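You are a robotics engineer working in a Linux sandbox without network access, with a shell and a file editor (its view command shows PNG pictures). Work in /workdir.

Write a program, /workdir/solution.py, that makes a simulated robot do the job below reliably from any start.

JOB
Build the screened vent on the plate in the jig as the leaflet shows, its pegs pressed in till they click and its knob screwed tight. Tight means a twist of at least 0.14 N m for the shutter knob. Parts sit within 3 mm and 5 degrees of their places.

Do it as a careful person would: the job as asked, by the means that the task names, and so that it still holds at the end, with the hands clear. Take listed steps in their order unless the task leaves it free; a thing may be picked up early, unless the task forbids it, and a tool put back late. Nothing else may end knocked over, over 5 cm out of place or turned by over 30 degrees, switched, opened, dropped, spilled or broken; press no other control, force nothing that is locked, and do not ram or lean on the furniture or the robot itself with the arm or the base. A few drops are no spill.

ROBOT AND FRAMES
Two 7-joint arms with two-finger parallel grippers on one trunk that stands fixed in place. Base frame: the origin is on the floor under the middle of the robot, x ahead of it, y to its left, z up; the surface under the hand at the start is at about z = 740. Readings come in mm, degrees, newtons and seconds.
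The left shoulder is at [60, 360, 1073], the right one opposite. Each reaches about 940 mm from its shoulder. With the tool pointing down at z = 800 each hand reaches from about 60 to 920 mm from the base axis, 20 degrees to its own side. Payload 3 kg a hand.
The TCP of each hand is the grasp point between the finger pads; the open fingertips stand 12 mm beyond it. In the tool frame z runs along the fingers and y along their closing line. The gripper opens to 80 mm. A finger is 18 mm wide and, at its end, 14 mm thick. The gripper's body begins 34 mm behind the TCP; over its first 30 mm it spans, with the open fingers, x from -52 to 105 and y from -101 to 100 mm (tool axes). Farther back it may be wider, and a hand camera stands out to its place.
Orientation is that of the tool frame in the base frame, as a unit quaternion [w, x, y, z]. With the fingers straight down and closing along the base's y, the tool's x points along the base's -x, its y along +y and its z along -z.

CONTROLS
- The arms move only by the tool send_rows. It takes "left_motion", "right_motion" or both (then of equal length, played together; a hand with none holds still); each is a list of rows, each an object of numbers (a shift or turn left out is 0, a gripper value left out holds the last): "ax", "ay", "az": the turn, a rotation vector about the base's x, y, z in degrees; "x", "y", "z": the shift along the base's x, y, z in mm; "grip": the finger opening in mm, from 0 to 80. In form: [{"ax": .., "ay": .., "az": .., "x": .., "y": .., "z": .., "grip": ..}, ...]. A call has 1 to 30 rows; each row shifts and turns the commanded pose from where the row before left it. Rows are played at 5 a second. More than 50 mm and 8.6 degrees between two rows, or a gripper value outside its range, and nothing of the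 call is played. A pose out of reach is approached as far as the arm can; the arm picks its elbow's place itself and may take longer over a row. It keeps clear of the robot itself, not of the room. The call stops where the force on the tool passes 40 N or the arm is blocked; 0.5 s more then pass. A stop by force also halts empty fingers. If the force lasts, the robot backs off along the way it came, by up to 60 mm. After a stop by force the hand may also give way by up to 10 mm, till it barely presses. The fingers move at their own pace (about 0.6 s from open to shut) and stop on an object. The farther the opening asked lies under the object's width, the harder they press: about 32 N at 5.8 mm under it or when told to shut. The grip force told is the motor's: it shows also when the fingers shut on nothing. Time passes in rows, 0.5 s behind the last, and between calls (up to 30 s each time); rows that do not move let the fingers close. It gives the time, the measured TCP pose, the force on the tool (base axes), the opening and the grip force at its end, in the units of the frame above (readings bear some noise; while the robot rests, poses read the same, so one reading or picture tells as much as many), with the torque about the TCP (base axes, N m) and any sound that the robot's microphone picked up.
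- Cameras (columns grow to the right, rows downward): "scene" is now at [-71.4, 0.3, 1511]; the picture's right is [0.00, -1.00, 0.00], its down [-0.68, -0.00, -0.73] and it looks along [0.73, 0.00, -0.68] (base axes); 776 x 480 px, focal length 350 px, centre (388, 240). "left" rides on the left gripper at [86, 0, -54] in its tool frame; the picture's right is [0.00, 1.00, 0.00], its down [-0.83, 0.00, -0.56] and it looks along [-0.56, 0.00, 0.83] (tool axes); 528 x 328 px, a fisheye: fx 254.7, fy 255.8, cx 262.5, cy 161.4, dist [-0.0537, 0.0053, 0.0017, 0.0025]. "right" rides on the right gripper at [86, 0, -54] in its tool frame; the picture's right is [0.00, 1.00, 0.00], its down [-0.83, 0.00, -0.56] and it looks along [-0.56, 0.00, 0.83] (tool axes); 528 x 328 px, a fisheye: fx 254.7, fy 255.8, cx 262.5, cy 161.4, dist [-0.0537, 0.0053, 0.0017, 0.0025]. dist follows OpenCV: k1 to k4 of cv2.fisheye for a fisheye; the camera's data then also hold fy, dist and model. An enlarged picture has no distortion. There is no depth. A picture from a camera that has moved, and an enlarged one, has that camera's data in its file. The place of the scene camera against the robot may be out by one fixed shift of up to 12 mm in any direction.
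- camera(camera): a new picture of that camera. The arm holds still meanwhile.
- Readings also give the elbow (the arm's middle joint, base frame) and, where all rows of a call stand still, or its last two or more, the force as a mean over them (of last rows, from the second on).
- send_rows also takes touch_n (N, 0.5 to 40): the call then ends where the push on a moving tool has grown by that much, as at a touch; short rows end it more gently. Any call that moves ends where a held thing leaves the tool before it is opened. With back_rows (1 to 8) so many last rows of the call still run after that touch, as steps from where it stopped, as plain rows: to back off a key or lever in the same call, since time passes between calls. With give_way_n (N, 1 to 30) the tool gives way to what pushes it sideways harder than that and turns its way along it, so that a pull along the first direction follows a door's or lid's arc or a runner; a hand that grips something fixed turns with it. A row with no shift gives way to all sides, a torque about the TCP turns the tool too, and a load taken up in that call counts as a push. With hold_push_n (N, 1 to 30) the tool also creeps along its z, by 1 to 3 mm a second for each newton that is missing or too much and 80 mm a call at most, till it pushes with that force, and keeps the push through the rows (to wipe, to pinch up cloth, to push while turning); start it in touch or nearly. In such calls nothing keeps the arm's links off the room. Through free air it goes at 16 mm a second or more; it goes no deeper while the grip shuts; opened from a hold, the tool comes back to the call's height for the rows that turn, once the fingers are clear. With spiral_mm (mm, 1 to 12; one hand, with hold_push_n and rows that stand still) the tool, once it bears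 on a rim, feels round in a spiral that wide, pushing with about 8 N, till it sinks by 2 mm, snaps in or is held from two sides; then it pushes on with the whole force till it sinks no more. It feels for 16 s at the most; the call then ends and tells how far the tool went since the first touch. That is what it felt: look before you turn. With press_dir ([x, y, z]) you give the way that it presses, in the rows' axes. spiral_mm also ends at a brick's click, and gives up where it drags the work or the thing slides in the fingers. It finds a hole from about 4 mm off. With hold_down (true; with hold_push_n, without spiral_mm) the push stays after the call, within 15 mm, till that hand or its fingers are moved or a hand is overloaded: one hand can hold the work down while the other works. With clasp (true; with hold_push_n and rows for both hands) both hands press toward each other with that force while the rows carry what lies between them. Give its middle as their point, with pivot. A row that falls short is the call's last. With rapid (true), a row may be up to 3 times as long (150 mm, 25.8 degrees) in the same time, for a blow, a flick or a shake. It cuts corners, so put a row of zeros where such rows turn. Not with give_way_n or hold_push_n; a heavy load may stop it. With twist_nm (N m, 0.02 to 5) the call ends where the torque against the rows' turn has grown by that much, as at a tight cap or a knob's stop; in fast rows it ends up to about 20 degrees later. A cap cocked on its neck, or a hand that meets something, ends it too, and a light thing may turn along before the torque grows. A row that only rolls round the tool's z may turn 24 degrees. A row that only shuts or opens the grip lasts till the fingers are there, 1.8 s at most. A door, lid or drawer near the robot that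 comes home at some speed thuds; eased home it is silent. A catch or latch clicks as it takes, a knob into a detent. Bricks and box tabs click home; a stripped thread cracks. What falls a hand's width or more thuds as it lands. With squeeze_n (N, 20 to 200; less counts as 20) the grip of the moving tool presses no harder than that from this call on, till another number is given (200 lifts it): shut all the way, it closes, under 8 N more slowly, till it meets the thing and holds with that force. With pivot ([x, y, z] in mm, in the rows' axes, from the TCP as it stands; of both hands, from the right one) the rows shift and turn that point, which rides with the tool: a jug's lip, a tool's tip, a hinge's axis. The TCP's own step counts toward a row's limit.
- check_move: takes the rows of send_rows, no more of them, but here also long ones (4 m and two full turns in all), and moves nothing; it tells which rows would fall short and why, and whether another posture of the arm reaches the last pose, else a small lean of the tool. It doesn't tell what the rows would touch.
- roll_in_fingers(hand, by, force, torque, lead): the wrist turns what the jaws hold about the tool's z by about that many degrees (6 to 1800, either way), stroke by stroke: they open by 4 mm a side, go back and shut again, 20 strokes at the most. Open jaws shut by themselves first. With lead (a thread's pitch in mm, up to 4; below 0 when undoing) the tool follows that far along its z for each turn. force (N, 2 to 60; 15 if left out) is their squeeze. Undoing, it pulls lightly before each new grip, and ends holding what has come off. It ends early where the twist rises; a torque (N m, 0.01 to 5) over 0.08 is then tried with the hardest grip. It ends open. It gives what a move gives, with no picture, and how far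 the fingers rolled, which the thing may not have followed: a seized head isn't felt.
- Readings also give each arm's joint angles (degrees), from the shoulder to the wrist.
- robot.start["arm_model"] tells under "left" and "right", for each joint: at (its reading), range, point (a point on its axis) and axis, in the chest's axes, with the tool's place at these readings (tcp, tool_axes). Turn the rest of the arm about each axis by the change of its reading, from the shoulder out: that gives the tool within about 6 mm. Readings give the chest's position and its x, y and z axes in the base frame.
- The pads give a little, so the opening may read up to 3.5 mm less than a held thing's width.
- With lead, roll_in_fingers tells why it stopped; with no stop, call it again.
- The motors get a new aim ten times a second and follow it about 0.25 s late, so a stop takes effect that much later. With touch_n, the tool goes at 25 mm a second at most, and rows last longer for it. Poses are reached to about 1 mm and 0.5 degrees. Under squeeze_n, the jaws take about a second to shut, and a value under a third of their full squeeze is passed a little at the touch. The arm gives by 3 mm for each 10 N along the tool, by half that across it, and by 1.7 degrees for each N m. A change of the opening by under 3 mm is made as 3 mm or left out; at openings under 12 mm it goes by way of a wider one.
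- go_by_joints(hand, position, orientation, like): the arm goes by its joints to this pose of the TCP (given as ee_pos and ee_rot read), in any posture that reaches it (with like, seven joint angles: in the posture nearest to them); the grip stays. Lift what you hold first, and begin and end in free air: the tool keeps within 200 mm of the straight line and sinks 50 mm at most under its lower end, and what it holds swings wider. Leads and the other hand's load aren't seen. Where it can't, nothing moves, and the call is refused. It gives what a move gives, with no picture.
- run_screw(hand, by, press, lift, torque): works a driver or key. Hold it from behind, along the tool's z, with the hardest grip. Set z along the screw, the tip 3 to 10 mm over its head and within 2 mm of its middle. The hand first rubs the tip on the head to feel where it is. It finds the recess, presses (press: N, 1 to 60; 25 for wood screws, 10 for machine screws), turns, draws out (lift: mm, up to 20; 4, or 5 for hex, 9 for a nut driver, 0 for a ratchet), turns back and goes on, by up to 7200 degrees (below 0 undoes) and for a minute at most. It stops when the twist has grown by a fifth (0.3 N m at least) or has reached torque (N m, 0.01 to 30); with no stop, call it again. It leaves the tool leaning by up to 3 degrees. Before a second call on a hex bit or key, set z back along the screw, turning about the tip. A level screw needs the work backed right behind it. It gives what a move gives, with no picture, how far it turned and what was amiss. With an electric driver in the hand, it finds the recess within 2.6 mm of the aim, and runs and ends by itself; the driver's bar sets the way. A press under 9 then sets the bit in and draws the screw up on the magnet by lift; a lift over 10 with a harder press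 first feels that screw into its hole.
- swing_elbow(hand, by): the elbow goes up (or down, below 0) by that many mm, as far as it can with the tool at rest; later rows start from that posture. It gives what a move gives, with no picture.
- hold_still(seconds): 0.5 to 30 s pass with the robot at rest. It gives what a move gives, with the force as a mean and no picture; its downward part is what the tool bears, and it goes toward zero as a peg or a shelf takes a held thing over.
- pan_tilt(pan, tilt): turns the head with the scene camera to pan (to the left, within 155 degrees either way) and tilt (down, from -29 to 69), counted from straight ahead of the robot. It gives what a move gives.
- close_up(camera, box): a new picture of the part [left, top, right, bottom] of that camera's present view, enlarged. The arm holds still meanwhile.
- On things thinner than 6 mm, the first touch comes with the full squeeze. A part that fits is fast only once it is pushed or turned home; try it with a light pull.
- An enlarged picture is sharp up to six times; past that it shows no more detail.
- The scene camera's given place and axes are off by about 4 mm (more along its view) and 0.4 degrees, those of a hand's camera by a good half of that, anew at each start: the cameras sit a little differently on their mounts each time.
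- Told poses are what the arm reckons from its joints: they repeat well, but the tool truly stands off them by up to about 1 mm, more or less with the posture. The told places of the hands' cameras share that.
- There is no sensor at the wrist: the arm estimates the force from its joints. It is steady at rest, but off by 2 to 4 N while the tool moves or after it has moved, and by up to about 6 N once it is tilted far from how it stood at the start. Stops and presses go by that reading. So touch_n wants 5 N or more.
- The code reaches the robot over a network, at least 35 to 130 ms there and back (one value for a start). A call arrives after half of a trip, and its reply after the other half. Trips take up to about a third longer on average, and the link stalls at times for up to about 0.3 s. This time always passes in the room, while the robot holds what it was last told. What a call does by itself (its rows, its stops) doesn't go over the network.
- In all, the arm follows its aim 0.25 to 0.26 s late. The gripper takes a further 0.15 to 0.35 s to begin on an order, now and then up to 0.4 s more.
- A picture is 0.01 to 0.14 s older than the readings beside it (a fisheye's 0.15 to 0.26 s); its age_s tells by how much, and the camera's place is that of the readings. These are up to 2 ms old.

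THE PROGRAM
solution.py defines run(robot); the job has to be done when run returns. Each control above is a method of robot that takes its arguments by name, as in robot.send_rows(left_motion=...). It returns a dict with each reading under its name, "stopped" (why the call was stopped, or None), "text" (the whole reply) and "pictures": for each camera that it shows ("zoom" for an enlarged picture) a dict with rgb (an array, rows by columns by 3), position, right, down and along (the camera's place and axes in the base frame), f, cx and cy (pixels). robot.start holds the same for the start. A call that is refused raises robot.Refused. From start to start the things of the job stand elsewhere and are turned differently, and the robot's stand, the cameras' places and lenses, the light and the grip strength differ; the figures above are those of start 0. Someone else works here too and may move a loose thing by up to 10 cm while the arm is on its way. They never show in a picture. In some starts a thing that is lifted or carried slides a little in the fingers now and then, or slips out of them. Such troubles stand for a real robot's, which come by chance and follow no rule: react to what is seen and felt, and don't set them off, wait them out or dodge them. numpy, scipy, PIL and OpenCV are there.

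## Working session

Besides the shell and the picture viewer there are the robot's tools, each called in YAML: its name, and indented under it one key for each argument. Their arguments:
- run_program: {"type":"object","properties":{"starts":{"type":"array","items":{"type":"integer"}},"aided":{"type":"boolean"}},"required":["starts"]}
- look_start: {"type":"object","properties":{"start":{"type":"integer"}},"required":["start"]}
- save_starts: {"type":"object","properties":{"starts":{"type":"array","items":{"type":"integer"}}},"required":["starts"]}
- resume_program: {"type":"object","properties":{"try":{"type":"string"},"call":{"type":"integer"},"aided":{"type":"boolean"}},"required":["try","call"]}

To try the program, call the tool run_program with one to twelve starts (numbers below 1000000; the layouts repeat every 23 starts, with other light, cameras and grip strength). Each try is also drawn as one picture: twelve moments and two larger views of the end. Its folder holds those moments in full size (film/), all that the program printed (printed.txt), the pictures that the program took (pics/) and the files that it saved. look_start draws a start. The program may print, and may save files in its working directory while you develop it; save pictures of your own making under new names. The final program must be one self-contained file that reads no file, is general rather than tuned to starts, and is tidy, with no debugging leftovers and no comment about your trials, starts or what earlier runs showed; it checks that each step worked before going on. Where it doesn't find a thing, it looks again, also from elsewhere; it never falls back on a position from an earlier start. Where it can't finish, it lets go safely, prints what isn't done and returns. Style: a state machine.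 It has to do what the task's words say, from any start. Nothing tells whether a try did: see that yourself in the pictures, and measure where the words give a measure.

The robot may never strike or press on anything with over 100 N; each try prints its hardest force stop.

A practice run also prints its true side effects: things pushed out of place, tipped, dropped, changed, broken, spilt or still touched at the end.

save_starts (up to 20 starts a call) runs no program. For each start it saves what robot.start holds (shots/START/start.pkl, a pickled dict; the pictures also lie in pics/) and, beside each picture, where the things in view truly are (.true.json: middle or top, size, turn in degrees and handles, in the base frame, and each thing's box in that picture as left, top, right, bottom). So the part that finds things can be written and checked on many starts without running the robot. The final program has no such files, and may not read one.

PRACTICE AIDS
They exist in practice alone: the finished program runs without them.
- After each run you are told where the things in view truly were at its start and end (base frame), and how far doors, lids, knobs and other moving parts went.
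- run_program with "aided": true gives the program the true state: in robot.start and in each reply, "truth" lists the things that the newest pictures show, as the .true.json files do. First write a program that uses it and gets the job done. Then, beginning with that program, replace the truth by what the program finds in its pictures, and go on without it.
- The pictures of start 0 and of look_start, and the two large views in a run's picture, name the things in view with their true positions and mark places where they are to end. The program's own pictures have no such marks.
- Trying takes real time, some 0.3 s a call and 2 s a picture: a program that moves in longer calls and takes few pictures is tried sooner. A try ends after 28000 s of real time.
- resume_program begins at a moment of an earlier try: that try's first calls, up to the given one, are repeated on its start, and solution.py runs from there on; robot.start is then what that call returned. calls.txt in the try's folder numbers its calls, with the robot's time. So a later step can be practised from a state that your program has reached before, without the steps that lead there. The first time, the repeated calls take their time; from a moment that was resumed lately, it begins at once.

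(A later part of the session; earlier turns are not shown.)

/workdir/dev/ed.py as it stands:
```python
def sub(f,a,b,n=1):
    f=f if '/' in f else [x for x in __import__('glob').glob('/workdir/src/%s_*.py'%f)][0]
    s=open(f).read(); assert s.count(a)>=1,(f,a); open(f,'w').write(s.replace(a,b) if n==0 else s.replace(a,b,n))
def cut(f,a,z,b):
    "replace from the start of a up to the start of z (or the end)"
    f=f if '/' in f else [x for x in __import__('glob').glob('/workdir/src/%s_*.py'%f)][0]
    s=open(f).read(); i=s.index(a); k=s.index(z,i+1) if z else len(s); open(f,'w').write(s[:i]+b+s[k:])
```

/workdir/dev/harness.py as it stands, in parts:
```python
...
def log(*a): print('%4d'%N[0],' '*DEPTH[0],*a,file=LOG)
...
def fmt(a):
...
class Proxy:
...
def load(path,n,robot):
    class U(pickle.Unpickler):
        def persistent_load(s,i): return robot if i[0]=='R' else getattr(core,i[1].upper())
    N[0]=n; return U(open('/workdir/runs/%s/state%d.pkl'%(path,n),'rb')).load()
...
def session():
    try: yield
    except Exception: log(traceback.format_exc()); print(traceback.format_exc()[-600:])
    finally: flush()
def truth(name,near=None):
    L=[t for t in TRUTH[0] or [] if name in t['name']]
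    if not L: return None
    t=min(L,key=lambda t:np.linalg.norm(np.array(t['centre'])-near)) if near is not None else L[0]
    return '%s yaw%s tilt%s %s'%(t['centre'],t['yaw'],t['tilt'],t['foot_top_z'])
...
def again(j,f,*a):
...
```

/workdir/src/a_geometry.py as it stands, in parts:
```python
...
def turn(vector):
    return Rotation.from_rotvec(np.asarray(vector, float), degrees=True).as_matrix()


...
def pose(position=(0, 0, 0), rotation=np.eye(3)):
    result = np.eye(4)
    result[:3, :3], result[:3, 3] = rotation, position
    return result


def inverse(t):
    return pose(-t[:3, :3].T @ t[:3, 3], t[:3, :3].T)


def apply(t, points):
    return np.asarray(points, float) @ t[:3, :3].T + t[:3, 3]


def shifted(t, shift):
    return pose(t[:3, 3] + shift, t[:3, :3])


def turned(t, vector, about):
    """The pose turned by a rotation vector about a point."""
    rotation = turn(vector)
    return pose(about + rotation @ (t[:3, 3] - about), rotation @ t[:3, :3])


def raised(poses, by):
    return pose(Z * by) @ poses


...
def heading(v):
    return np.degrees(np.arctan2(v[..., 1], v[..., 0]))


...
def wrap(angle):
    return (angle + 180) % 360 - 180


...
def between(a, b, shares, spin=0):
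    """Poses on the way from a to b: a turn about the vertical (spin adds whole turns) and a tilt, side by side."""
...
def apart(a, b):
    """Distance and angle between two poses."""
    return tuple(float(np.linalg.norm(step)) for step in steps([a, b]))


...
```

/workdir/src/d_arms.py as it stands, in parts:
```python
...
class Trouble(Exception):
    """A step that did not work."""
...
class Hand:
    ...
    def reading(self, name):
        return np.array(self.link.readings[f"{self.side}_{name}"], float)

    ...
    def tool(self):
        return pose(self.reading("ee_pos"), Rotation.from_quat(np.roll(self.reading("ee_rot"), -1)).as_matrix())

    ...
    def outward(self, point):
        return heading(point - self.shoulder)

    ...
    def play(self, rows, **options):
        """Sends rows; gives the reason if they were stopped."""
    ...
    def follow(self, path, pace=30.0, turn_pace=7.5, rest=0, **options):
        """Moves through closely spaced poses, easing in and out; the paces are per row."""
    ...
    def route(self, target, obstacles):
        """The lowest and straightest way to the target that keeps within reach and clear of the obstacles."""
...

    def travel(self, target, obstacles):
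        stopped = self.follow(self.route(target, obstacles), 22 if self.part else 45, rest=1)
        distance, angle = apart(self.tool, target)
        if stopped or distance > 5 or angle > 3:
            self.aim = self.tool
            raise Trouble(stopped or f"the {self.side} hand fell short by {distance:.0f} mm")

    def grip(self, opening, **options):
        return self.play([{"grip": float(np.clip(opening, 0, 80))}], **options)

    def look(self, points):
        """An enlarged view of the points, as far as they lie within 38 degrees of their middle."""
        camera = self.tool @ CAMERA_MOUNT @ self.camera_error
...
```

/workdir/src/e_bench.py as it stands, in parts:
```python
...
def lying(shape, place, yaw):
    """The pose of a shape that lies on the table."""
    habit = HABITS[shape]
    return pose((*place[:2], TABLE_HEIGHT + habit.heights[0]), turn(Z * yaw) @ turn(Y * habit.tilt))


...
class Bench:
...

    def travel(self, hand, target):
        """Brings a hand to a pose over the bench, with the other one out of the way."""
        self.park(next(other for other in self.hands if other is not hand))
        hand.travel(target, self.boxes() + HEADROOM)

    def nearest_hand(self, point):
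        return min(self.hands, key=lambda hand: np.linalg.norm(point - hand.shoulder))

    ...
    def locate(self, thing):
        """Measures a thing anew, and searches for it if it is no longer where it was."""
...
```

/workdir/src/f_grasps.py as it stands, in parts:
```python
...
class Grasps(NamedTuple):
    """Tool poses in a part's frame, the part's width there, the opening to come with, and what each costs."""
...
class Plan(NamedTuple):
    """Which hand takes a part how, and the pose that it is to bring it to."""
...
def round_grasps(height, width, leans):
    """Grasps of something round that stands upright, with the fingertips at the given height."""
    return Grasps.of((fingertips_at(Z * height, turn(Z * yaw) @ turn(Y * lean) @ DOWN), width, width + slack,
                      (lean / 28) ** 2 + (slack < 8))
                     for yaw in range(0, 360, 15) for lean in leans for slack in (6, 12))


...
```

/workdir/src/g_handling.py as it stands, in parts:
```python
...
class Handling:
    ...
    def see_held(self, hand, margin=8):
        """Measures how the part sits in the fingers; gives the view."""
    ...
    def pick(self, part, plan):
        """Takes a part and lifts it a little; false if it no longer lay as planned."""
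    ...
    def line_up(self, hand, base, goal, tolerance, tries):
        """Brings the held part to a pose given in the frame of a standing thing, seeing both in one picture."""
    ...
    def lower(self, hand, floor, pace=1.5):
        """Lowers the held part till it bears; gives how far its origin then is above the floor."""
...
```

```bash
cd /workdir && W=260 dev/lg 021
```

```text
 249 = recognise Fit 0.61/0.65 <567.2 -96.1 744.3 y-259.9 z[-0.17, 0.98, 0.08]> 
 251 = plan_direct Plan inf left g<-5.8 0.0 2.5 y-180.0 z[0.87, 0.0, -0.5]> op22 goal<852.7 -116.9 807.0 y-0.0> 
 251 = plan_by_stages Plan 0.4 left g<-5.4 0.0 0.8 y-180.0 z[0.99, -0.0, -0.14]> op26 goal<480.0 -55.0 748.0 y30.0 z[0.86, 0.5, 0.14]> 
 251 pick peg<568.1 -95.8 748.0 y-260.8 z[-0.16, 0.98, 0.14]> Plan 0.4 left g<-5.4 0.0 0.8 y-180.0 z[0.99, -0.0, -0.14]> op26 goal<480.0 -55.0 748.0 y30.0 z[0.86, 0.5, 0.14]>
 255 = see_thing Fit 0.47/0.56 <568.5 -97.9 748.1 y-261.0 z[-0.15, 0.98, 0.14]> 
 257 > left 6 {'touch_n': 12} [568.7, -98.3, 766.1] F [-0.2, -0.8, -1.1] T [0.0, -0.05, 0.13] gap 26.1 
 258 > left 9 {'touch_n': 9} [569.0, -97.9, 753.8] F [-0.1, -0.1, -1.3] T [-0.04, 0.07, 0.04] gap 26.1 
 261 held Fit 0.52/0.56 <568.4 -97.6 774.7 y-261.2 z[-0.15, 0.98, 0.15]> moved <-1.6 -0.1 0.1 y-0.0>
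 261 set_down Plan 0.4 left g<-5.4 0.0 0.8 y-180.0 z[0.99, -0.0, -0.14]> op26 goal<480.0 -55.0 748.0 y30.0 z[0.86, 0.5, 0.14]>
 264 > left 9 {'touch_n': 6} [480.1, -55.4, 752.6] F [0.7, -0.5, 1.8] T [0.04, 0.27, 0.08] gap 14.7 
 264 let_go left 30.00
 269 = recognise Fit 0.58/0.69 <480.0 -54.7 747.5 y30.1 z[0.86, 0.5, 0.14]> 
 271 = plan_direct Plan 0.2 right g<-5.8 0.0 3.1 y-180.0 z[0.81, 0.0, -0.59]> op26 goal<852.7 -116.9 807.0 y50.0> 
 271 pick peg<480.2 -54.5 748.0 y30.1 z[0.86, 0.5, 0.14]> Plan 0.2 right g<-5.8 0.0 3.1 y-180.0 z[0.81, 0.0, -0.59]> op26 goal<852.7 -116.9 807.0 y50.0>
 272 TROUBLE the right hand fell short by 5 mm
 274 = recognise Fit 0.58/0.68 <480.1 -54.9 747.5 y30.2 z[0.86, 0.5, 0.14]> 
 276 = plan_direct Plan 0.2 right g<-5.8 0.0 3.1 y-180.0 z[0.81, 0.0, -0.59]> op26 goal<852.7 -116.9 807.0 y50.0> 
 276 pick peg<480.0 -54.7 748.0 y30.3 z[0.86, 0.5, 0.14]> Plan 0.2 right g<-5.8 0.0 3.1 y-180.0 z[0.81, 0.0, -0.59]> op26 goal<852.7 -116.9 807.0 y50.0>
 278 = see_thing Fit 0.57/0.56 <479.4 -55.2 748.6 y30.0 z[0.86, 0.5, 0.14]> 
 280 > right 6 {'touch_n': 12} [481.7, -55.1, 766.6] F [-0.9, -0.6, 0.0] T [0.2, -0.03, 0.08] gap 26.3 
 281 > right 8 {'touch_n': 9} [481.5, -53.3, 755.0] F [-0.1, -0.4, 1.2] T [0.25, -0.05, -0.01] gap 26.3 
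 284 held Fit 0.61/0.71 <479.7 -54.5 775.7 y29.7 z[0.86, 0.49, 0.14]> moved <-2.2 0.1 0.3 y0.0>
 287 held Fit 0.46/0.56 <838.3 -135.0 833.0 y50.2> moved <0.6 0.0 -1.0 y0.0>
 287 = see_thing Fit 0.72/0.80 <849.0 -30.1 767.4 y-89.8> 
 287 mouth [ 852.78313414 -115.05897614 785.43567928]
 288 > right 7 {'touch_n': 8} [849.6, -118.9, 828.6] F [-1.6, -0.1, 0.4] T [-0.23, -0.03, -0.09] gap 14.8 
 289 > right 4 {'touch_n': 8} [850.3, -118.2, 829.4] F [-1.4, -0.4, 1.5] T [-0.23, 0.04, -0.12] gap 14.8 
 290 held Fit 0.50/0.62 <852.9 -114.2 825.5 y50.2> moved <-0.0 -0.0 -0.3 y0.0>
 291 > right 12 {'touch_n': 6} [850.4, -118.5, 812.9] F [-2.2, 1.4, 4.3] T [-0.18, 0.11, -0.13] gap 14.8 
 292 held Fit 0.41/0.46 <853.5 -114.8 806.7 y50.2> moved <0.3 -0.5 -2.1 y0.0>
 292 let_go right
 294 [853.0, -115.0, 795.0] yaw-141.0 tilt2 [774.0, 817.0]
 294 SAVED
 294 plan_at <852.8 -115.1 797.9 y0.0> [peg<853.5 -115.4 806.7 y50.3>]
 298 > right 21 {'touch_n': 32} [857.4, -113.0, 812.4] F [-7.2, -0.8, 22.7] T [-0.2, 0.11, 0.1] gap 0.0 heard: snap
 298 pressed <857.4 -113.0 812.4 y15.1 z[0.21, 0.06, -0.98]> <855.4 -114.4 810.2 y15.0 z[0.2, 0.05, -0.98]>
 299 [853.0, -115.0, 777.0] yaw-142.0 tilt0 [756.0, 799.0]
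 299 SAVED
 302 = recognise Fit 0.55/0.59 <576.7 -172.4 747.7 y-210.6 z[-0.85, 0.5, 0.14]> 
 304 = plan_direct Plan 0.2 left g<-5.8 0.0 3.1 y-180.0 z[0.81, 0.0, -0.59]> op26 goal<852.8 53.1 807.0 y-70.0> 
 304 pick peg<576.8 -172.7 748.0 y-210.9 z[-0.85, 0.51, 0.14]> Plan 0.2 left g<-5.8 0.0 3.1 y-180.0 z[0.81, 0.0, -0.59]> op26 goal<852.8 53.1 807.0 y-70.0>
 308 = see_thing Fit 0.48/0.49 <579.0 -173.6 748.8 y-211.2 z[-0.85, 0.51, 0.14]> 
 310 > left 6 {'touch_n': 12} [578.0, -172.4, 767.8] F [-0.9, 1.2, -0.4] T [-0.29, -0.29, 0.01] gap 26.0 
 311 > left 9 {'touch_n': 9} [576.4, -172.4, 755.0] F [0.6, 1.4, 0.4] T [-0.2, -0.05, -0.07] gap 26.0 
 314 held Fit 0.58/0.70 <578.5 -173.7 773.7 y-211.2 z[-0.85, 0.51, 0.14]> moved <-0.3 -0.1 -0.3 y-0.0>
 315 TROUBLE the left hand fell short by 5 mm
 315 Traceback (most recent call last):
 File "/workdir/dev/harness.py", line 81, in session
 File "solution.py", line 7, in run
 File "/workdir/dev/harness.py", line 92, in again
 File "/workdir/src/h_job.py", line 100, in peg
 File "/workdir/src/e_bench.py", line 121, in travel
 File "/workdir/src/d_arms.py", line 181, in travel
core.Trouble: the left hand fell short by 5 mm
```

```bash
cd /workdir && PYTHONPATH=dev python3 - <<'E'
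from ed import *
cut('d','    def travel(','    def grip(','''    def travel(self, target, obstacles):
        stopped = self.follow(self.route(target, obstacles), 22 if self.part else 45, rest=1)
        if not stopped and apart(self.tool, target)[0] > 3:
            log('SHORT', fmt(self.tool), fmt(target), self.reading("joint angles"))
            stopped = self.play([{}] * 4)
            log('THEN', fmt(self.tool))
        distance, angle = apart(self.tool, target)
        if stopped or distance > 10 or angle > 4:
            self.aim = self.tool
            raise Trouble(stopped or f"the {self.side} hand fell short by {distance:.0f} mm")

''')
E
cat > solution.py <<'E'
import sys; sys.path.insert(0,'/workdir/dev')
from harness import *
import harness
def knob(j):
    b,H=j.bench,j.handling; part=b.all(KNOB)[0]; sh=b.all(SHUTTER)[0]
    top=apply(sh.pose,Z*22); top[2]=790
    hand=b.nearest_hand(top); out=hand.outward(top)
    g=round_grasps(20,31,(-12,))
    keep=[i for i,T in enumerate(g.tools) if abs(wrap(heading(T[:3,2])))<1 and g.openings[i]>40]
    g=Grasps(g.tools[keep],g.widths[keep],g.openings[keep],g.costs[keep])
    for k in range(3):
        b.locate(part)
        part.pose=pose(part.pose[:3,3],turn(Z*(hand.outward(part.middle)+30)))
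        plan=Plan(0,hand,g.tools[0],31,43,pose(top,turn(Z*(out+45))))
        if H.pick(part,plan): break
    b.travel(hand,raised(plan.goal@hand.grasp,25))
    goal=inverse(sh.pose)@plan.goal
    H.line_up(hand,sh,raised(goal,3),0.5,4)
    H.lower(hand,790,1.0); log(truth('knob'),truth('shutter'))
    hand.rub(1.5*X,1.5*Y,2.5); log(truth('knob'),truth('shutter'))
    H.lower(hand,790,1.0); log(truth('knob'),truth('shutter'))
    H.see_held(hand,25)
    return hand,part
def stroke(hand,axis,by,sink=0,**o):
    n=int(abs(by)/5)
    return hand.follow([shifted(turned(hand.aim,Z*by*k/n,axis),-Z*sink*k/n) for k in range(1,n+1)],30,7.5,**o)
def run(robot):
  with session():
    j=load('020_start0',247,Proxy(robot))
    g=j.bench.all(GUIDE)[1]; g.built_in=False; g.pose=lying(GUIDE,(777,-210),-4)
    again(j,j.guide,-1)
    hand,part=again(j,knob,j)
    harness.VERBOSE=True
    K=hand.tool@inverse(hand.grasp); axis=K[:3,3]; start=hand.tool; hand.part=None
    twist=0.3; stops=0
    for k in range(30):
        s=stroke(hand,axis,-90,2 if k<2 else .3,twist_nm=twist,rest=2); log('STROKE',k,'turned',round(heading(hand.tool[:3,0])-heading(start[:3,0])),truth('knob'),truth('shutter'))
        z=hand.tool[2,3]; harness.VERBOSE=False
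        if s:
            stops+=1; twist+=0.15*(stops>1)
            if stops>7: break
        hand.grip(43)
        zk=[t for t in TRUTH[0] if 'knob' in t['name']][0]['foot_top_z'][0]
        hand.follow(between(hand.aim,shifted(start,Z*(zk-K[2,3])),np.linspace(0,1,10)),30,8); hand.grip(0); log('regrip T',hand.reading('torque'),hand.reading('contact_force'))
E
```

```text
(no output)
```

resume_program:
  try: "020_start0"
  call: 247
  aided: true

```text
start 0: the program ran to its end; ended at 826 s after 173 calls; force stops 0; side effects: wj vent shutter is still touched; wj vent knob is still touched; picture: runs/022_start0/film.png
truly, at the start (base frame, mm): insect screen middle [810.0, 188.0, 756.0], turned 0.0 degrees; slotted shutter middle [726.0, 310.0, 759.0], turned 122.0 degrees; rebated guide middle [778.0, -210.0, 749.0], turned -4.0 degrees; rebated guide middle [844.0, -379.0, 749.0], turned 128.0 degrees; headed peg middle [572.0, -110.0, 747.0], turned -136.0 degrees; headed peg middle [591.0, -180.0, 747.0], turned -86.0 degrees; headed peg middle [593.0, 170.0, 747.0], turned -179.0 degrees; headed peg middle [700.0, -29.0, 747.0], turned -73.0 degrees; shutter knob middle [657.0, -303.0, 758.0], turned -9.0 degrees; vent plate middle [810.0, -30.0, 760.0], turned -90.0 degrees
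truly, at the end (base frame, mm): insect screen middle [809.0, -29.0, 765.0], turned -90.0 degrees; slotted shutter middle [814.0, -54.0, 797.0], turned -94.0 degrees; rebated guide middle [779.0, -31.0, 788.0], turned 85.0 degrees; rebated guide middle [850.0, -30.0, 777.0], turned -90.0 degrees; headed peg middle [572.0, -110.0, 747.0], turned -136.0 degrees; headed peg middle [591.0, -180.0, 747.0], turned -86.0 degrees; headed peg middle [593.0, 170.0, 747.0], turned -179.0 degrees; headed peg middle [700.0, -29.0, 747.0], turned -73.0 degrees; shutter knob middle [807.0, -55.0, 813.0], turned 20.0 degrees; vent plate middle [810.0, -30.0, 760.0], turned -90.0 degrees; leaflet middle [1054.0, -42.0, 873.0], turned -90.0 degrees
```

```bash
cd /workdir && W=215 dev/lg 022 | sed -n '/REL/,$p' | sed -e "s/, 'rest': 2//" | head -120
```

```text
 275 REL <-40.1 1.3 -0.4 y-270.0>
 277 = recognise Fit 0.74/0.77 <656.5 -302.7 739.6 y-0.0> 
 279 pick knob<656.5 -302.8 740.0 y35.5> Plan 0.0 right g<-1.5 0.0 32.2 y0.0 z[0.21, 0.0, -0.98]> op43 goal<810.2 -30.4 790.0 y68.7>
 281 = see_thing Fit 0.55/0.58 <657.8 -301.9 740.0 y35.5> 
 283 > right 6 {'touch_n': 12} [656.6, -303.9, 784.2] F [-0.9, -1.4, 1.1] T [0.11, -0.04, 0.15] gap 42.9 
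 284 > right 8 {'touch_n': 9} [656.4, -302.4, 772.5] F [-1.4, -0.1, 1.1] T [0.05, -0.12, 0.02] gap 42.9 
 287 held Fit 0.42/0.44 <657.8 -301.3 765.0 y35.6> moved <0.1 0.1 0.4 y-0.0>
 289 held Fit 0.59/0.62 <810.9 -30.3 815.1 y68.9> moved <0.3 0.1 -0.1 y0.0>
 289 = see_thing Fit 0.61/0.64 <810.9 -29.6 766.0 y-90.0> 
 289 lack [ 0.05 0.68 -21.94] [ 0.11 0.73 21.97]
 290 > right 9 {'touch_n': 10} [810.3, -31.7, 825.2] F [0.2, 1.1, 1.3] T [-0.14, 0.15, 0.07] gap 30.0 
 291 held Fit 0.58/0.60 <810.6 -29.6 793.4 y68.9> moved <-0.1 -0.0 0.0 y-0.0>
 291 = see_thing Fit 0.58/0.59 <811.2 -29.5 766.1 y-89.8> 
 291 lack [ 0.65 0.08 -0.05] [0.66 0.1 0.07]
 292 > right 4 {'touch_n': 10} [811.2, -31.6, 825.5] F [0.5, 0.9, 1.3] T [-0.1, 0.2, 0.0] gap 30.0 
 293 held Fit 0.58/0.60 <811.8 -29.8 793.1 y68.9> moved <-0.1 0.0 -0.0 y0.0>
 293 = see_thing Fit 0.52/0.54 <810.5 -29.9 766.3 y-88.3> 
 293 lack [-1.31 -0.12 0.33] [1.86 0.67 0.34]
 294 > right 4 {'touch_n': 10} [809.9, -31.7, 825.0] F [0.0, -0.5, 1.2] T [0.07, 0.03, -0.06] gap 30.0 
 295 held Fit 0.58/0.60 <810.3 -29.7 792.7 y69.7> moved <0.1 -0.0 -0.0 y-0.0>
 295 = see_thing Fit 0.65/0.69 <810.9 -29.9 766.4 y-89.9> 
 295 lack [ 0.6 -0.23 0.86] [0.95 0.56 0.89]
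 296 > right 4 {'touch_n': 10} [810.9, -32.0, 826.5] F [-0.6, 0.5, -0.1] T [-0.11, 0.03, -0.18] gap 30.0 
 297 > right 14 {'touch_n': 6} [810.7, -32.6, 816.6] F [-2.8, 0.8, 2.8] T [-0.02, -0.08, 0.03] gap 30.0 
 297 height -5.4
 297 [811.0, -32.0, 803.0] yaw24.0 tilt1 [784.0, 822.0] [810.0, -32.0, 779.0] yaw-90.0 tilt1 [768.0, 790.0]
 298 [811.0, -32.0, 803.0] yaw24.0 tilt0 [784.0, 821.0] [811.0, -32.0, 779.0] yaw-90.0 tilt0 [768.0, 790.0]
 299 > right 10 {'touch_n': 6} [811.1, -32.4, 816.6] F [-3.4, -0.9, 0.7] T [0.15, -0.29, -0.05] gap 30.0 stopped in row 6 (right hand): the force on the tool changed by as much as was asked; the commanded pose now l
 299 height -5.4
 299 [811.0, -32.0, 803.0] yaw24.0 tilt0 [784.0, 821.0] [811.0, -32.0, 779.0] yaw-90.0 tilt0 [768.0, 790.0]
 300 held Fit 0.69/0.71 <811.2 -30.4 784.3 y69.2> moved <-0.2 -0.0 0.1 y-0.0>
 301 > right 17 {'twist_nm': 0.3} [809.4, -31.0, 815.9] F [-1.1, -0.1, 5.0] T [0.0, 0.01, -0.07] gap 29.9 
 301 STROKE 0 turned 270 [810.0, -31.0, 802.0] yaw-66.0 tilt0 [784.0, 821.0] [810.0, -31.0, 779.0] yaw-90.0 tilt0 [768.0, 790.0]
 304 regrip T [ 0.07 -0.17 0.03] [-1.9 0.4 0.2]
 305 > right 17 {'twist_nm': 0.3} [809.5, -31.0, 814.7] F [-1.3, -2.4, 5.9] T [0.11, 0.07, -0.01] gap 29.9 
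 305 STROKE 1 turned 270 [810.0, -31.0, 802.0] yaw-155.0 tilt0 [784.0, 821.0] [810.0, -31.0, 779.0] yaw-91.0 tilt0 [768.0, 790.0]
 308 regrip T [-0.05 -0.18 -0.13] [-2.6 0.7 1.3]
 309 > right 17 {'twist_nm': 0.3} [808.8, -31.6, 814.7] F [-0.4, 0.7, -0.5] T [-0.04, -0.01, -0.01] gap 29.9 
 309 STROKE 2 turned 270 [810.0, -32.0, 802.0] yaw115.0 tilt0 [784.0, 821.0] [810.0, -32.0, 779.0] yaw-90.0 tilt0 [768.0, 791.0]
 312 regrip T [ 0.15 -0.04 -0.05] [-1. 0.1 -0.9]
 313 > right 17 {'twist_nm': 0.3} [809.2, -31.8, 813.5] F [-1.5, 0.5, 0.8] T [-0.03, -0.12, 0.03] gap 29.9 
 313 STROKE 3 turned 270 [810.0, -32.0, 802.0] yaw25.0 tilt0 [783.0, 820.0] [810.0, -32.0, 779.0] yaw-90.0 tilt0 [768.0, 791.0]
 316 regrip T [-0.01 0.03 -0.09] [-0.7 1.2 -0.6]
 317 > right 17 {'twist_nm': 0.3} [808.8, -32.3, 813.4] F [-1.1, 0.2, 0.3] T [0.0, -0.16, -0.07] gap 29.9 
 317 STROKE 4 turned 270 [810.0, -33.0, 802.0] yaw-64.0 tilt0 [783.0, 820.0] [810.0, -33.0, 779.0] yaw-91.0 tilt0 [768.0, 790.0]
 320 regrip T [-0.21 -0.2 -0.02] [-2.7 1.7 -0.7]
 321 > right 17 {'twist_nm': 0.3} [808.8, -32.8, 813.7] F [-1.1, 1.2, 0.6] T [-0.14, -0.13, -0.05] gap 29.9 
 321 STROKE 5 turned 270 [810.0, -33.0, 801.0] yaw-154.0 tilt0 [783.0, 820.0] [810.0, -33.0, 779.0] yaw-90.0 tilt0 [768.0, 791.0]
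 324 regrip T [-0.03 -0.12 -0.05] [-0.7 0.9 -1.4]
 325 > right 17 {'twist_nm': 0.3} [808.5, -33.1, 813.6] F [-2.2, 1.6, 1.2] T [-0.15, -0.17, -0.04] gap 29.9 
 325 STROKE 6 turned 270 [810.0, -34.0, 801.0] yaw117.0 tilt0 [783.0, 820.0] [810.0, -34.0, 779.0] yaw-91.0 tilt0 [768.0, 790.0]
 328 regrip T [-0.08 -0.12 -0.08] [-1.8 1. -0.3]
 329 > right 17 {'twist_nm': 0.3} [808.4, -33.1, 812.5] F [-1.3, 0.6, 0.6] T [-0.11, -0.2, -0.06] gap 29.9 
 329 STROKE 7 turned 270 [810.0, -34.0, 801.0] yaw27.0 tilt0 [782.0, 819.0] [810.0, -34.0, 779.0] yaw-90.0 tilt0 [768.0, 790.0]
 332 regrip T [ 0.02 -0.15 -0.08] [-1.1 0. 0.4]
 333 > right 17 {'twist_nm': 0.3} [808.3, -33.9, 812.8] F [-1.3, 0.4, 0.5] T [-0.04, -0.09, -0.06] gap 29.8 
 333 STROKE 8 turned 270 [810.0, -35.0, 801.0] yaw-62.0 tilt0 [782.0, 819.0] [810.0, -34.0, 779.0] yaw-90.0 tilt0 [768.0, 791.0]
 336 regrip T [ 0.07 0.04 -0.07] [-1.1 -0.3 -0.5]
 337 > right 17 {'twist_nm': 0.3} [808.6, -33.9, 812.1] F [-1.0, -0.5, -0.7] T [0.02, -0.21, 0.09] gap 29.8 
 337 STROKE 9 turned 271 [810.0, -35.0, 800.0] yaw-152.0 tilt0 [782.0, 819.0] [810.0, -35.0, 779.0] yaw-90.0 tilt0 [768.0, 791.0]
 340 regrip T [ 0.07 -0.04 -0.08] [-2.1 0.5 0.3]
 341 > right 17 {'twist_nm': 0.3} [808.2, -34.2, 812.3] F [-2.3, 0.4, -1.1] T [-0.01, -0.19, 0.03] gap 29.8 
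 341 STROKE 10 turned 271 [810.0, -35.0, 800.0] yaw119.0 tilt0 [782.0, 819.0] [810.0, -35.0, 779.0] yaw-90.0 tilt0 [768.0, 791.0]
 344 regrip T [ 0.03 0.01 -0.2 ] [-1.5 0.3 1.1]
 345 > right 17 {'twist_nm': 0.3} [808.5, -34.9, 811.7] F [-2.2, 0.9, 1.3] T [-0.01, -0.14, -0.03] gap 29.9 
 345 STROKE 11 turned 270 [810.0, -35.0, 800.0] yaw29.0 tilt0 [781.0, 818.0] [810.0, -35.0, 779.0] yaw-90.0 tilt0 [768.0, 790.0]
 348 regrip T [0.02 0.03 0.04] [-1. 0.9 0. ]
 349 > right 17 {'twist_nm': 0.3} [808.2, -35.0, 811.3] F [-1.3, -0.2, 0.1] T [-0.01, -0.18, -0.05] gap 29.7 
 349 STROKE 12 turned 270 [810.0, -36.0, 800.0] yaw-61.0 tilt0 [781.0, 818.0] [810.0, -36.0, 779.0] yaw-91.0 tilt0 [768.0, 791.0]
 352 regrip T [-0.3 0.03 -0.04] [-1.2 2.1 0.2]
 353 > right 17 {'twist_nm': 0.3} [808.0, -35.9, 811.6] F [-1.5, 1.6, -1.2] T [-0.16, -0.14, -0.09] gap 29.7 
 353 STROKE 13 turned 270 [810.0, -36.0, 799.0] yaw-151.0 tilt0 [781.0, 818.0] [810.0, -36.0, 779.0] yaw-91.0 tilt0 [768.0, 790.0]
 356 regrip T [ 0.09 0.1 -0.02] [-0.1 0.3 0.1]
 357 > right 17 {'twist_nm': 0.3} [808.2, -36.3, 811.1] F [-1.1, 1.1, -0.2] T [-0.06, -0.26, -0.09] gap 29.7 
 357 STROKE 14 turned 270 [810.0, -37.0, 799.0] yaw120.0 tilt0 [781.0, 818.0] [810.0, -37.0, 779.0] yaw-91.0 tilt0 [768.0, 791.0]
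 360 regrip T [ 0.01 -0.07 -0.05] [-0.4 0.4 0. ]
 361 > right 17 {'twist_nm': 0.3} [808.0, -36.8, 810.9] F [-1.8, 0.1, -0.5] T [0.12, -0.24, -0.09] gap 29.7 
 361 STROKE 15 turned 271 [809.0, -37.0, 799.0] yaw30.0 tilt0 [780.0, 817.0] [809.0, -37.0, 779.0] yaw-90.0 tilt0 [768.0, 790.0]
 364 regrip T [ 0.04 0.1 -0.08] [-0.9 0.4 -0.1]
 365 > right 17 {'twist_nm': 0.3} [807.7, -37.0, 810.7] F [-0.7, -0.6, 0.2] T [0.08, -0.07, 0.01] gap 29.7 
 365 STROKE 16 turned 270 [809.0, -38.0, 799.0] yaw-60.0 tilt0 [780.0, 817.0] [809.0, -38.0, 779.0] yaw-90.0 tilt0 [768.0, 790.0]
 368 regrip T [ 0.03 -0.18 -0.07] [-2.3 0.6 -0.8]
 369 > right 17 {'twist_nm': 0.3} [807.9, -37.3, 810.2] F [-1.3, 0.7, -0.4] T [-0.07, -0.17, -0.03] gap 29.7 
 369 STROKE 17 turned 270 [809.0, -38.0, 798.0] yaw-149.0 tilt0 [780.0, 817.0] [809.0, -38.0, 779.0] yaw-90.0 tilt0 [768.0, 790.0]
 372 regrip T [ 0.08 -0.07 -0.1 ] [-2. 0. 0.1]
 373 > right 17 {'twist_nm': 0.3} [807.9, -37.6, 810.6] F [-1.6, 0.0, 0.4] T [0.0, -0.11, 0.02] gap 29.8 
 373 STROKE 18 turned 271 [809.0, -38.0, 798.0] yaw121.0 tilt0 [779.0, 817.0] [810.0, -38.0, 779.0] yaw-90.0 tilt0 [768.0, 790.0]
 376 regrip T [ 0.02 -0.05 -0.16] [-1. 1.4 0.6]
 377 > right 17 {'twist_nm': 0.3} [807.5, -37.7, 809.4] F [-0.4, 0.5, 1.7] T [-0.13, -0.05, -0.11] gap 29.8 
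 377 STROKE 19 turned 270 [810.0, -38.0, 798.0] yaw31.0 tilt0 [779.0, 816.0] [810.0, -38.0, 779.0] yaw-90.0 tilt0 [768.0, 790.0]
 380 regrip T [ 0.09 -0.02 0.14] [-0.1 0.3 -0.9]
 381 > right 17 {'twist_nm': 0.3} [807.9, -38.5, 809.0] F [-2.3, 0.5, 0.3] T [-0.06, -0.2, 0.0] gap 29.8 
 381 STROKE 20 turned 270 [810.0, -39.0, 797.0] yaw-59.0 tilt0 [779.0, 816.0] [810.0, -39.0, 779.0] yaw-91.0 tilt0 [768.0, 790.0]
 384 regrip T [ 0.09 -0.19 -0.03] [-1.3 0.2 -0.8]
 385 > right 17 {'twist_nm': 0.3} [807.5, -38.9, 809.4] F [2.0, 0.5, 0.4] T [-0.06, -0.09, -0.03] gap 29.8 
 385 STROKE 21 turned 270 [809.0, -40.0, 798.0] yaw-147.0 tilt1 [779.0, 817.0] [809.0, -40.0, 780.0] yaw-90.0 tilt1 [768.0, 792.0]
 388 regrip T [ 0.08 0.06 -0.05] [-0.3 -0.2 0.1]
 389 > right 17 {'twist_nm': 0.3} [807.3, -39.2, 809.3] F [-0.6, 0.3, 0.9] T [-0.06, -0.01, -0.07] gap 29.8 
 389 STROKE 22 turned 270 [809.0, -40.0, 797.0] yaw123.0 tilt0 [778.0, 816.0] [809.0, -40.0, 779.0] yaw-90.0 tilt0 [768.0, 790.0]
 392 regrip T [-0.02 -0.24 -0.11] [-2.6 0. 0.4]
 393 > right 17 {'twist_nm': 0.3} [807.6, -39.7, 808.7] F [-0.5, -0.4, 0.2] T [0.01, -0.14, 0.09] gap 29.8 
 393 STROKE 23 turned 271 [810.0, -41.0, 797.0] yaw34.0 tilt1 [778.0, 816.0] [810.0, -41.0, 779.0] yaw-91.0 tilt1 [768.0, 791.0]
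 396 regrip T [ 0.04 0.09 -0.03] [0.6 0. 0. ]
 397 > right 17 {'twist_nm': 0.3} [808.5, -42.1, 808.6] F [-2.5, 1.1, -0.4] T [-0.08, -0.21, -0.09] gap 29.8 stopped in row 4 (right hand): the torque grew by the amount asked; the commanded pose is now the measured
 397 STROKE 24 turned -13 [810.0, -40.0, 797.0] yaw25.0 tilt0 [778.0, 815.0] [810.0, -40.0, 779.0] yaw-89.0 tilt0 [768.0, 790.0]
 400 regrip T [-0.02 -0.11 -0.01] [-0.4 -0.7 -0.4]
 401 > right 17 {'twist_nm': 0.3} [812.6, -33.0, 811.7] F [2.2, 0.4, 0.1] T [0.14, -0.13, -0.17] gap 29.7 stopped in row 5 (right hand): the torque grew by the amount asked; the commanded pose is now the measured on
 401 STROKE 25 turned -17 [808.0, -40.0, 798.0] yaw24.0 tilt3 [779.0, 818.0] [809.0, -40.0, 781.0] yaw-90.0 tilt3 [768.0, 794.0]
 404 regrip T [-0.05 0.06 -0.12] [-1. 1.1 -0.9]
 405 > right 17 {'twist_nm': 0.44999999999999996} [811.9, -34.5, 809.3] F [-1.1, 1.5, -0.7] T [-0.15, -0.2, -0.25] gap 29.8 stopped in row 5 (right hand): the torque grew by the amount asked; the commanded pose is n
 405 STROKE 26 turned -13 [809.0, -39.0, 797.0] yaw25.0 tilt1 [778.0, 816.0] [809.0, -39.0, 780.0] yaw-90.0 tilt1 [768.0, 791.0]
 408 regrip T [-0.04 0.21 -0.05] [ 0.9 -0.2 1.5]
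 409 > right 17 {'twist_nm': 0.6} [812.5, -31.0, 815.4] F [-0.2, -0.1, 0.9] T [-0.03, -0.19, -0.05] gap 0.0 stopped in row 9 (right hand): the held thing left the tool; the commanded pose is now the measured one
 409 STROKE 27 turned -50 [795.0, -44.0, 806.0] yaw28.0 tilt33 [780.0, 833.0] [804.0, -44.0, 791.0] yaw-90.0 tilt33 [767.0, 816.0]
 412 regrip T [-0.08 -0.18 -0.19] [0. 6.2 0.8]
 413 > right 17 {'twist_nm': 0.75} [810.6, -27.0, 817.0] F [2.1, 7.1, 5.7] T [-0.03, -0.09, 0.16] gap 0.0 
 413 STROKE 28 turned 271 [794.0, -50.0, 807.0] yaw31.0 tilt41 [779.0, 834.0] [806.0, -50.0, 793.0] yaw-93.0 tilt41 [766.0, 820.0]
 416 regrip T [-0.14 0.07 0.01] [1.2 7.3 4.4]
 417 > right 17 {'twist_nm': 0.75} [810.2, -27.7, 817.5] F [-0.1, 5.2, 5.0] T [0.04, -0.33, -0.07] gap 0.0 
 417 STROKE 29 turned 270 [795.0, -50.0, 807.0] yaw29.0 tilt44 [779.0, 834.0] [807.0, -51.0, 794.0] yaw-94.0 tilt44 [766.0, 821.0]
```

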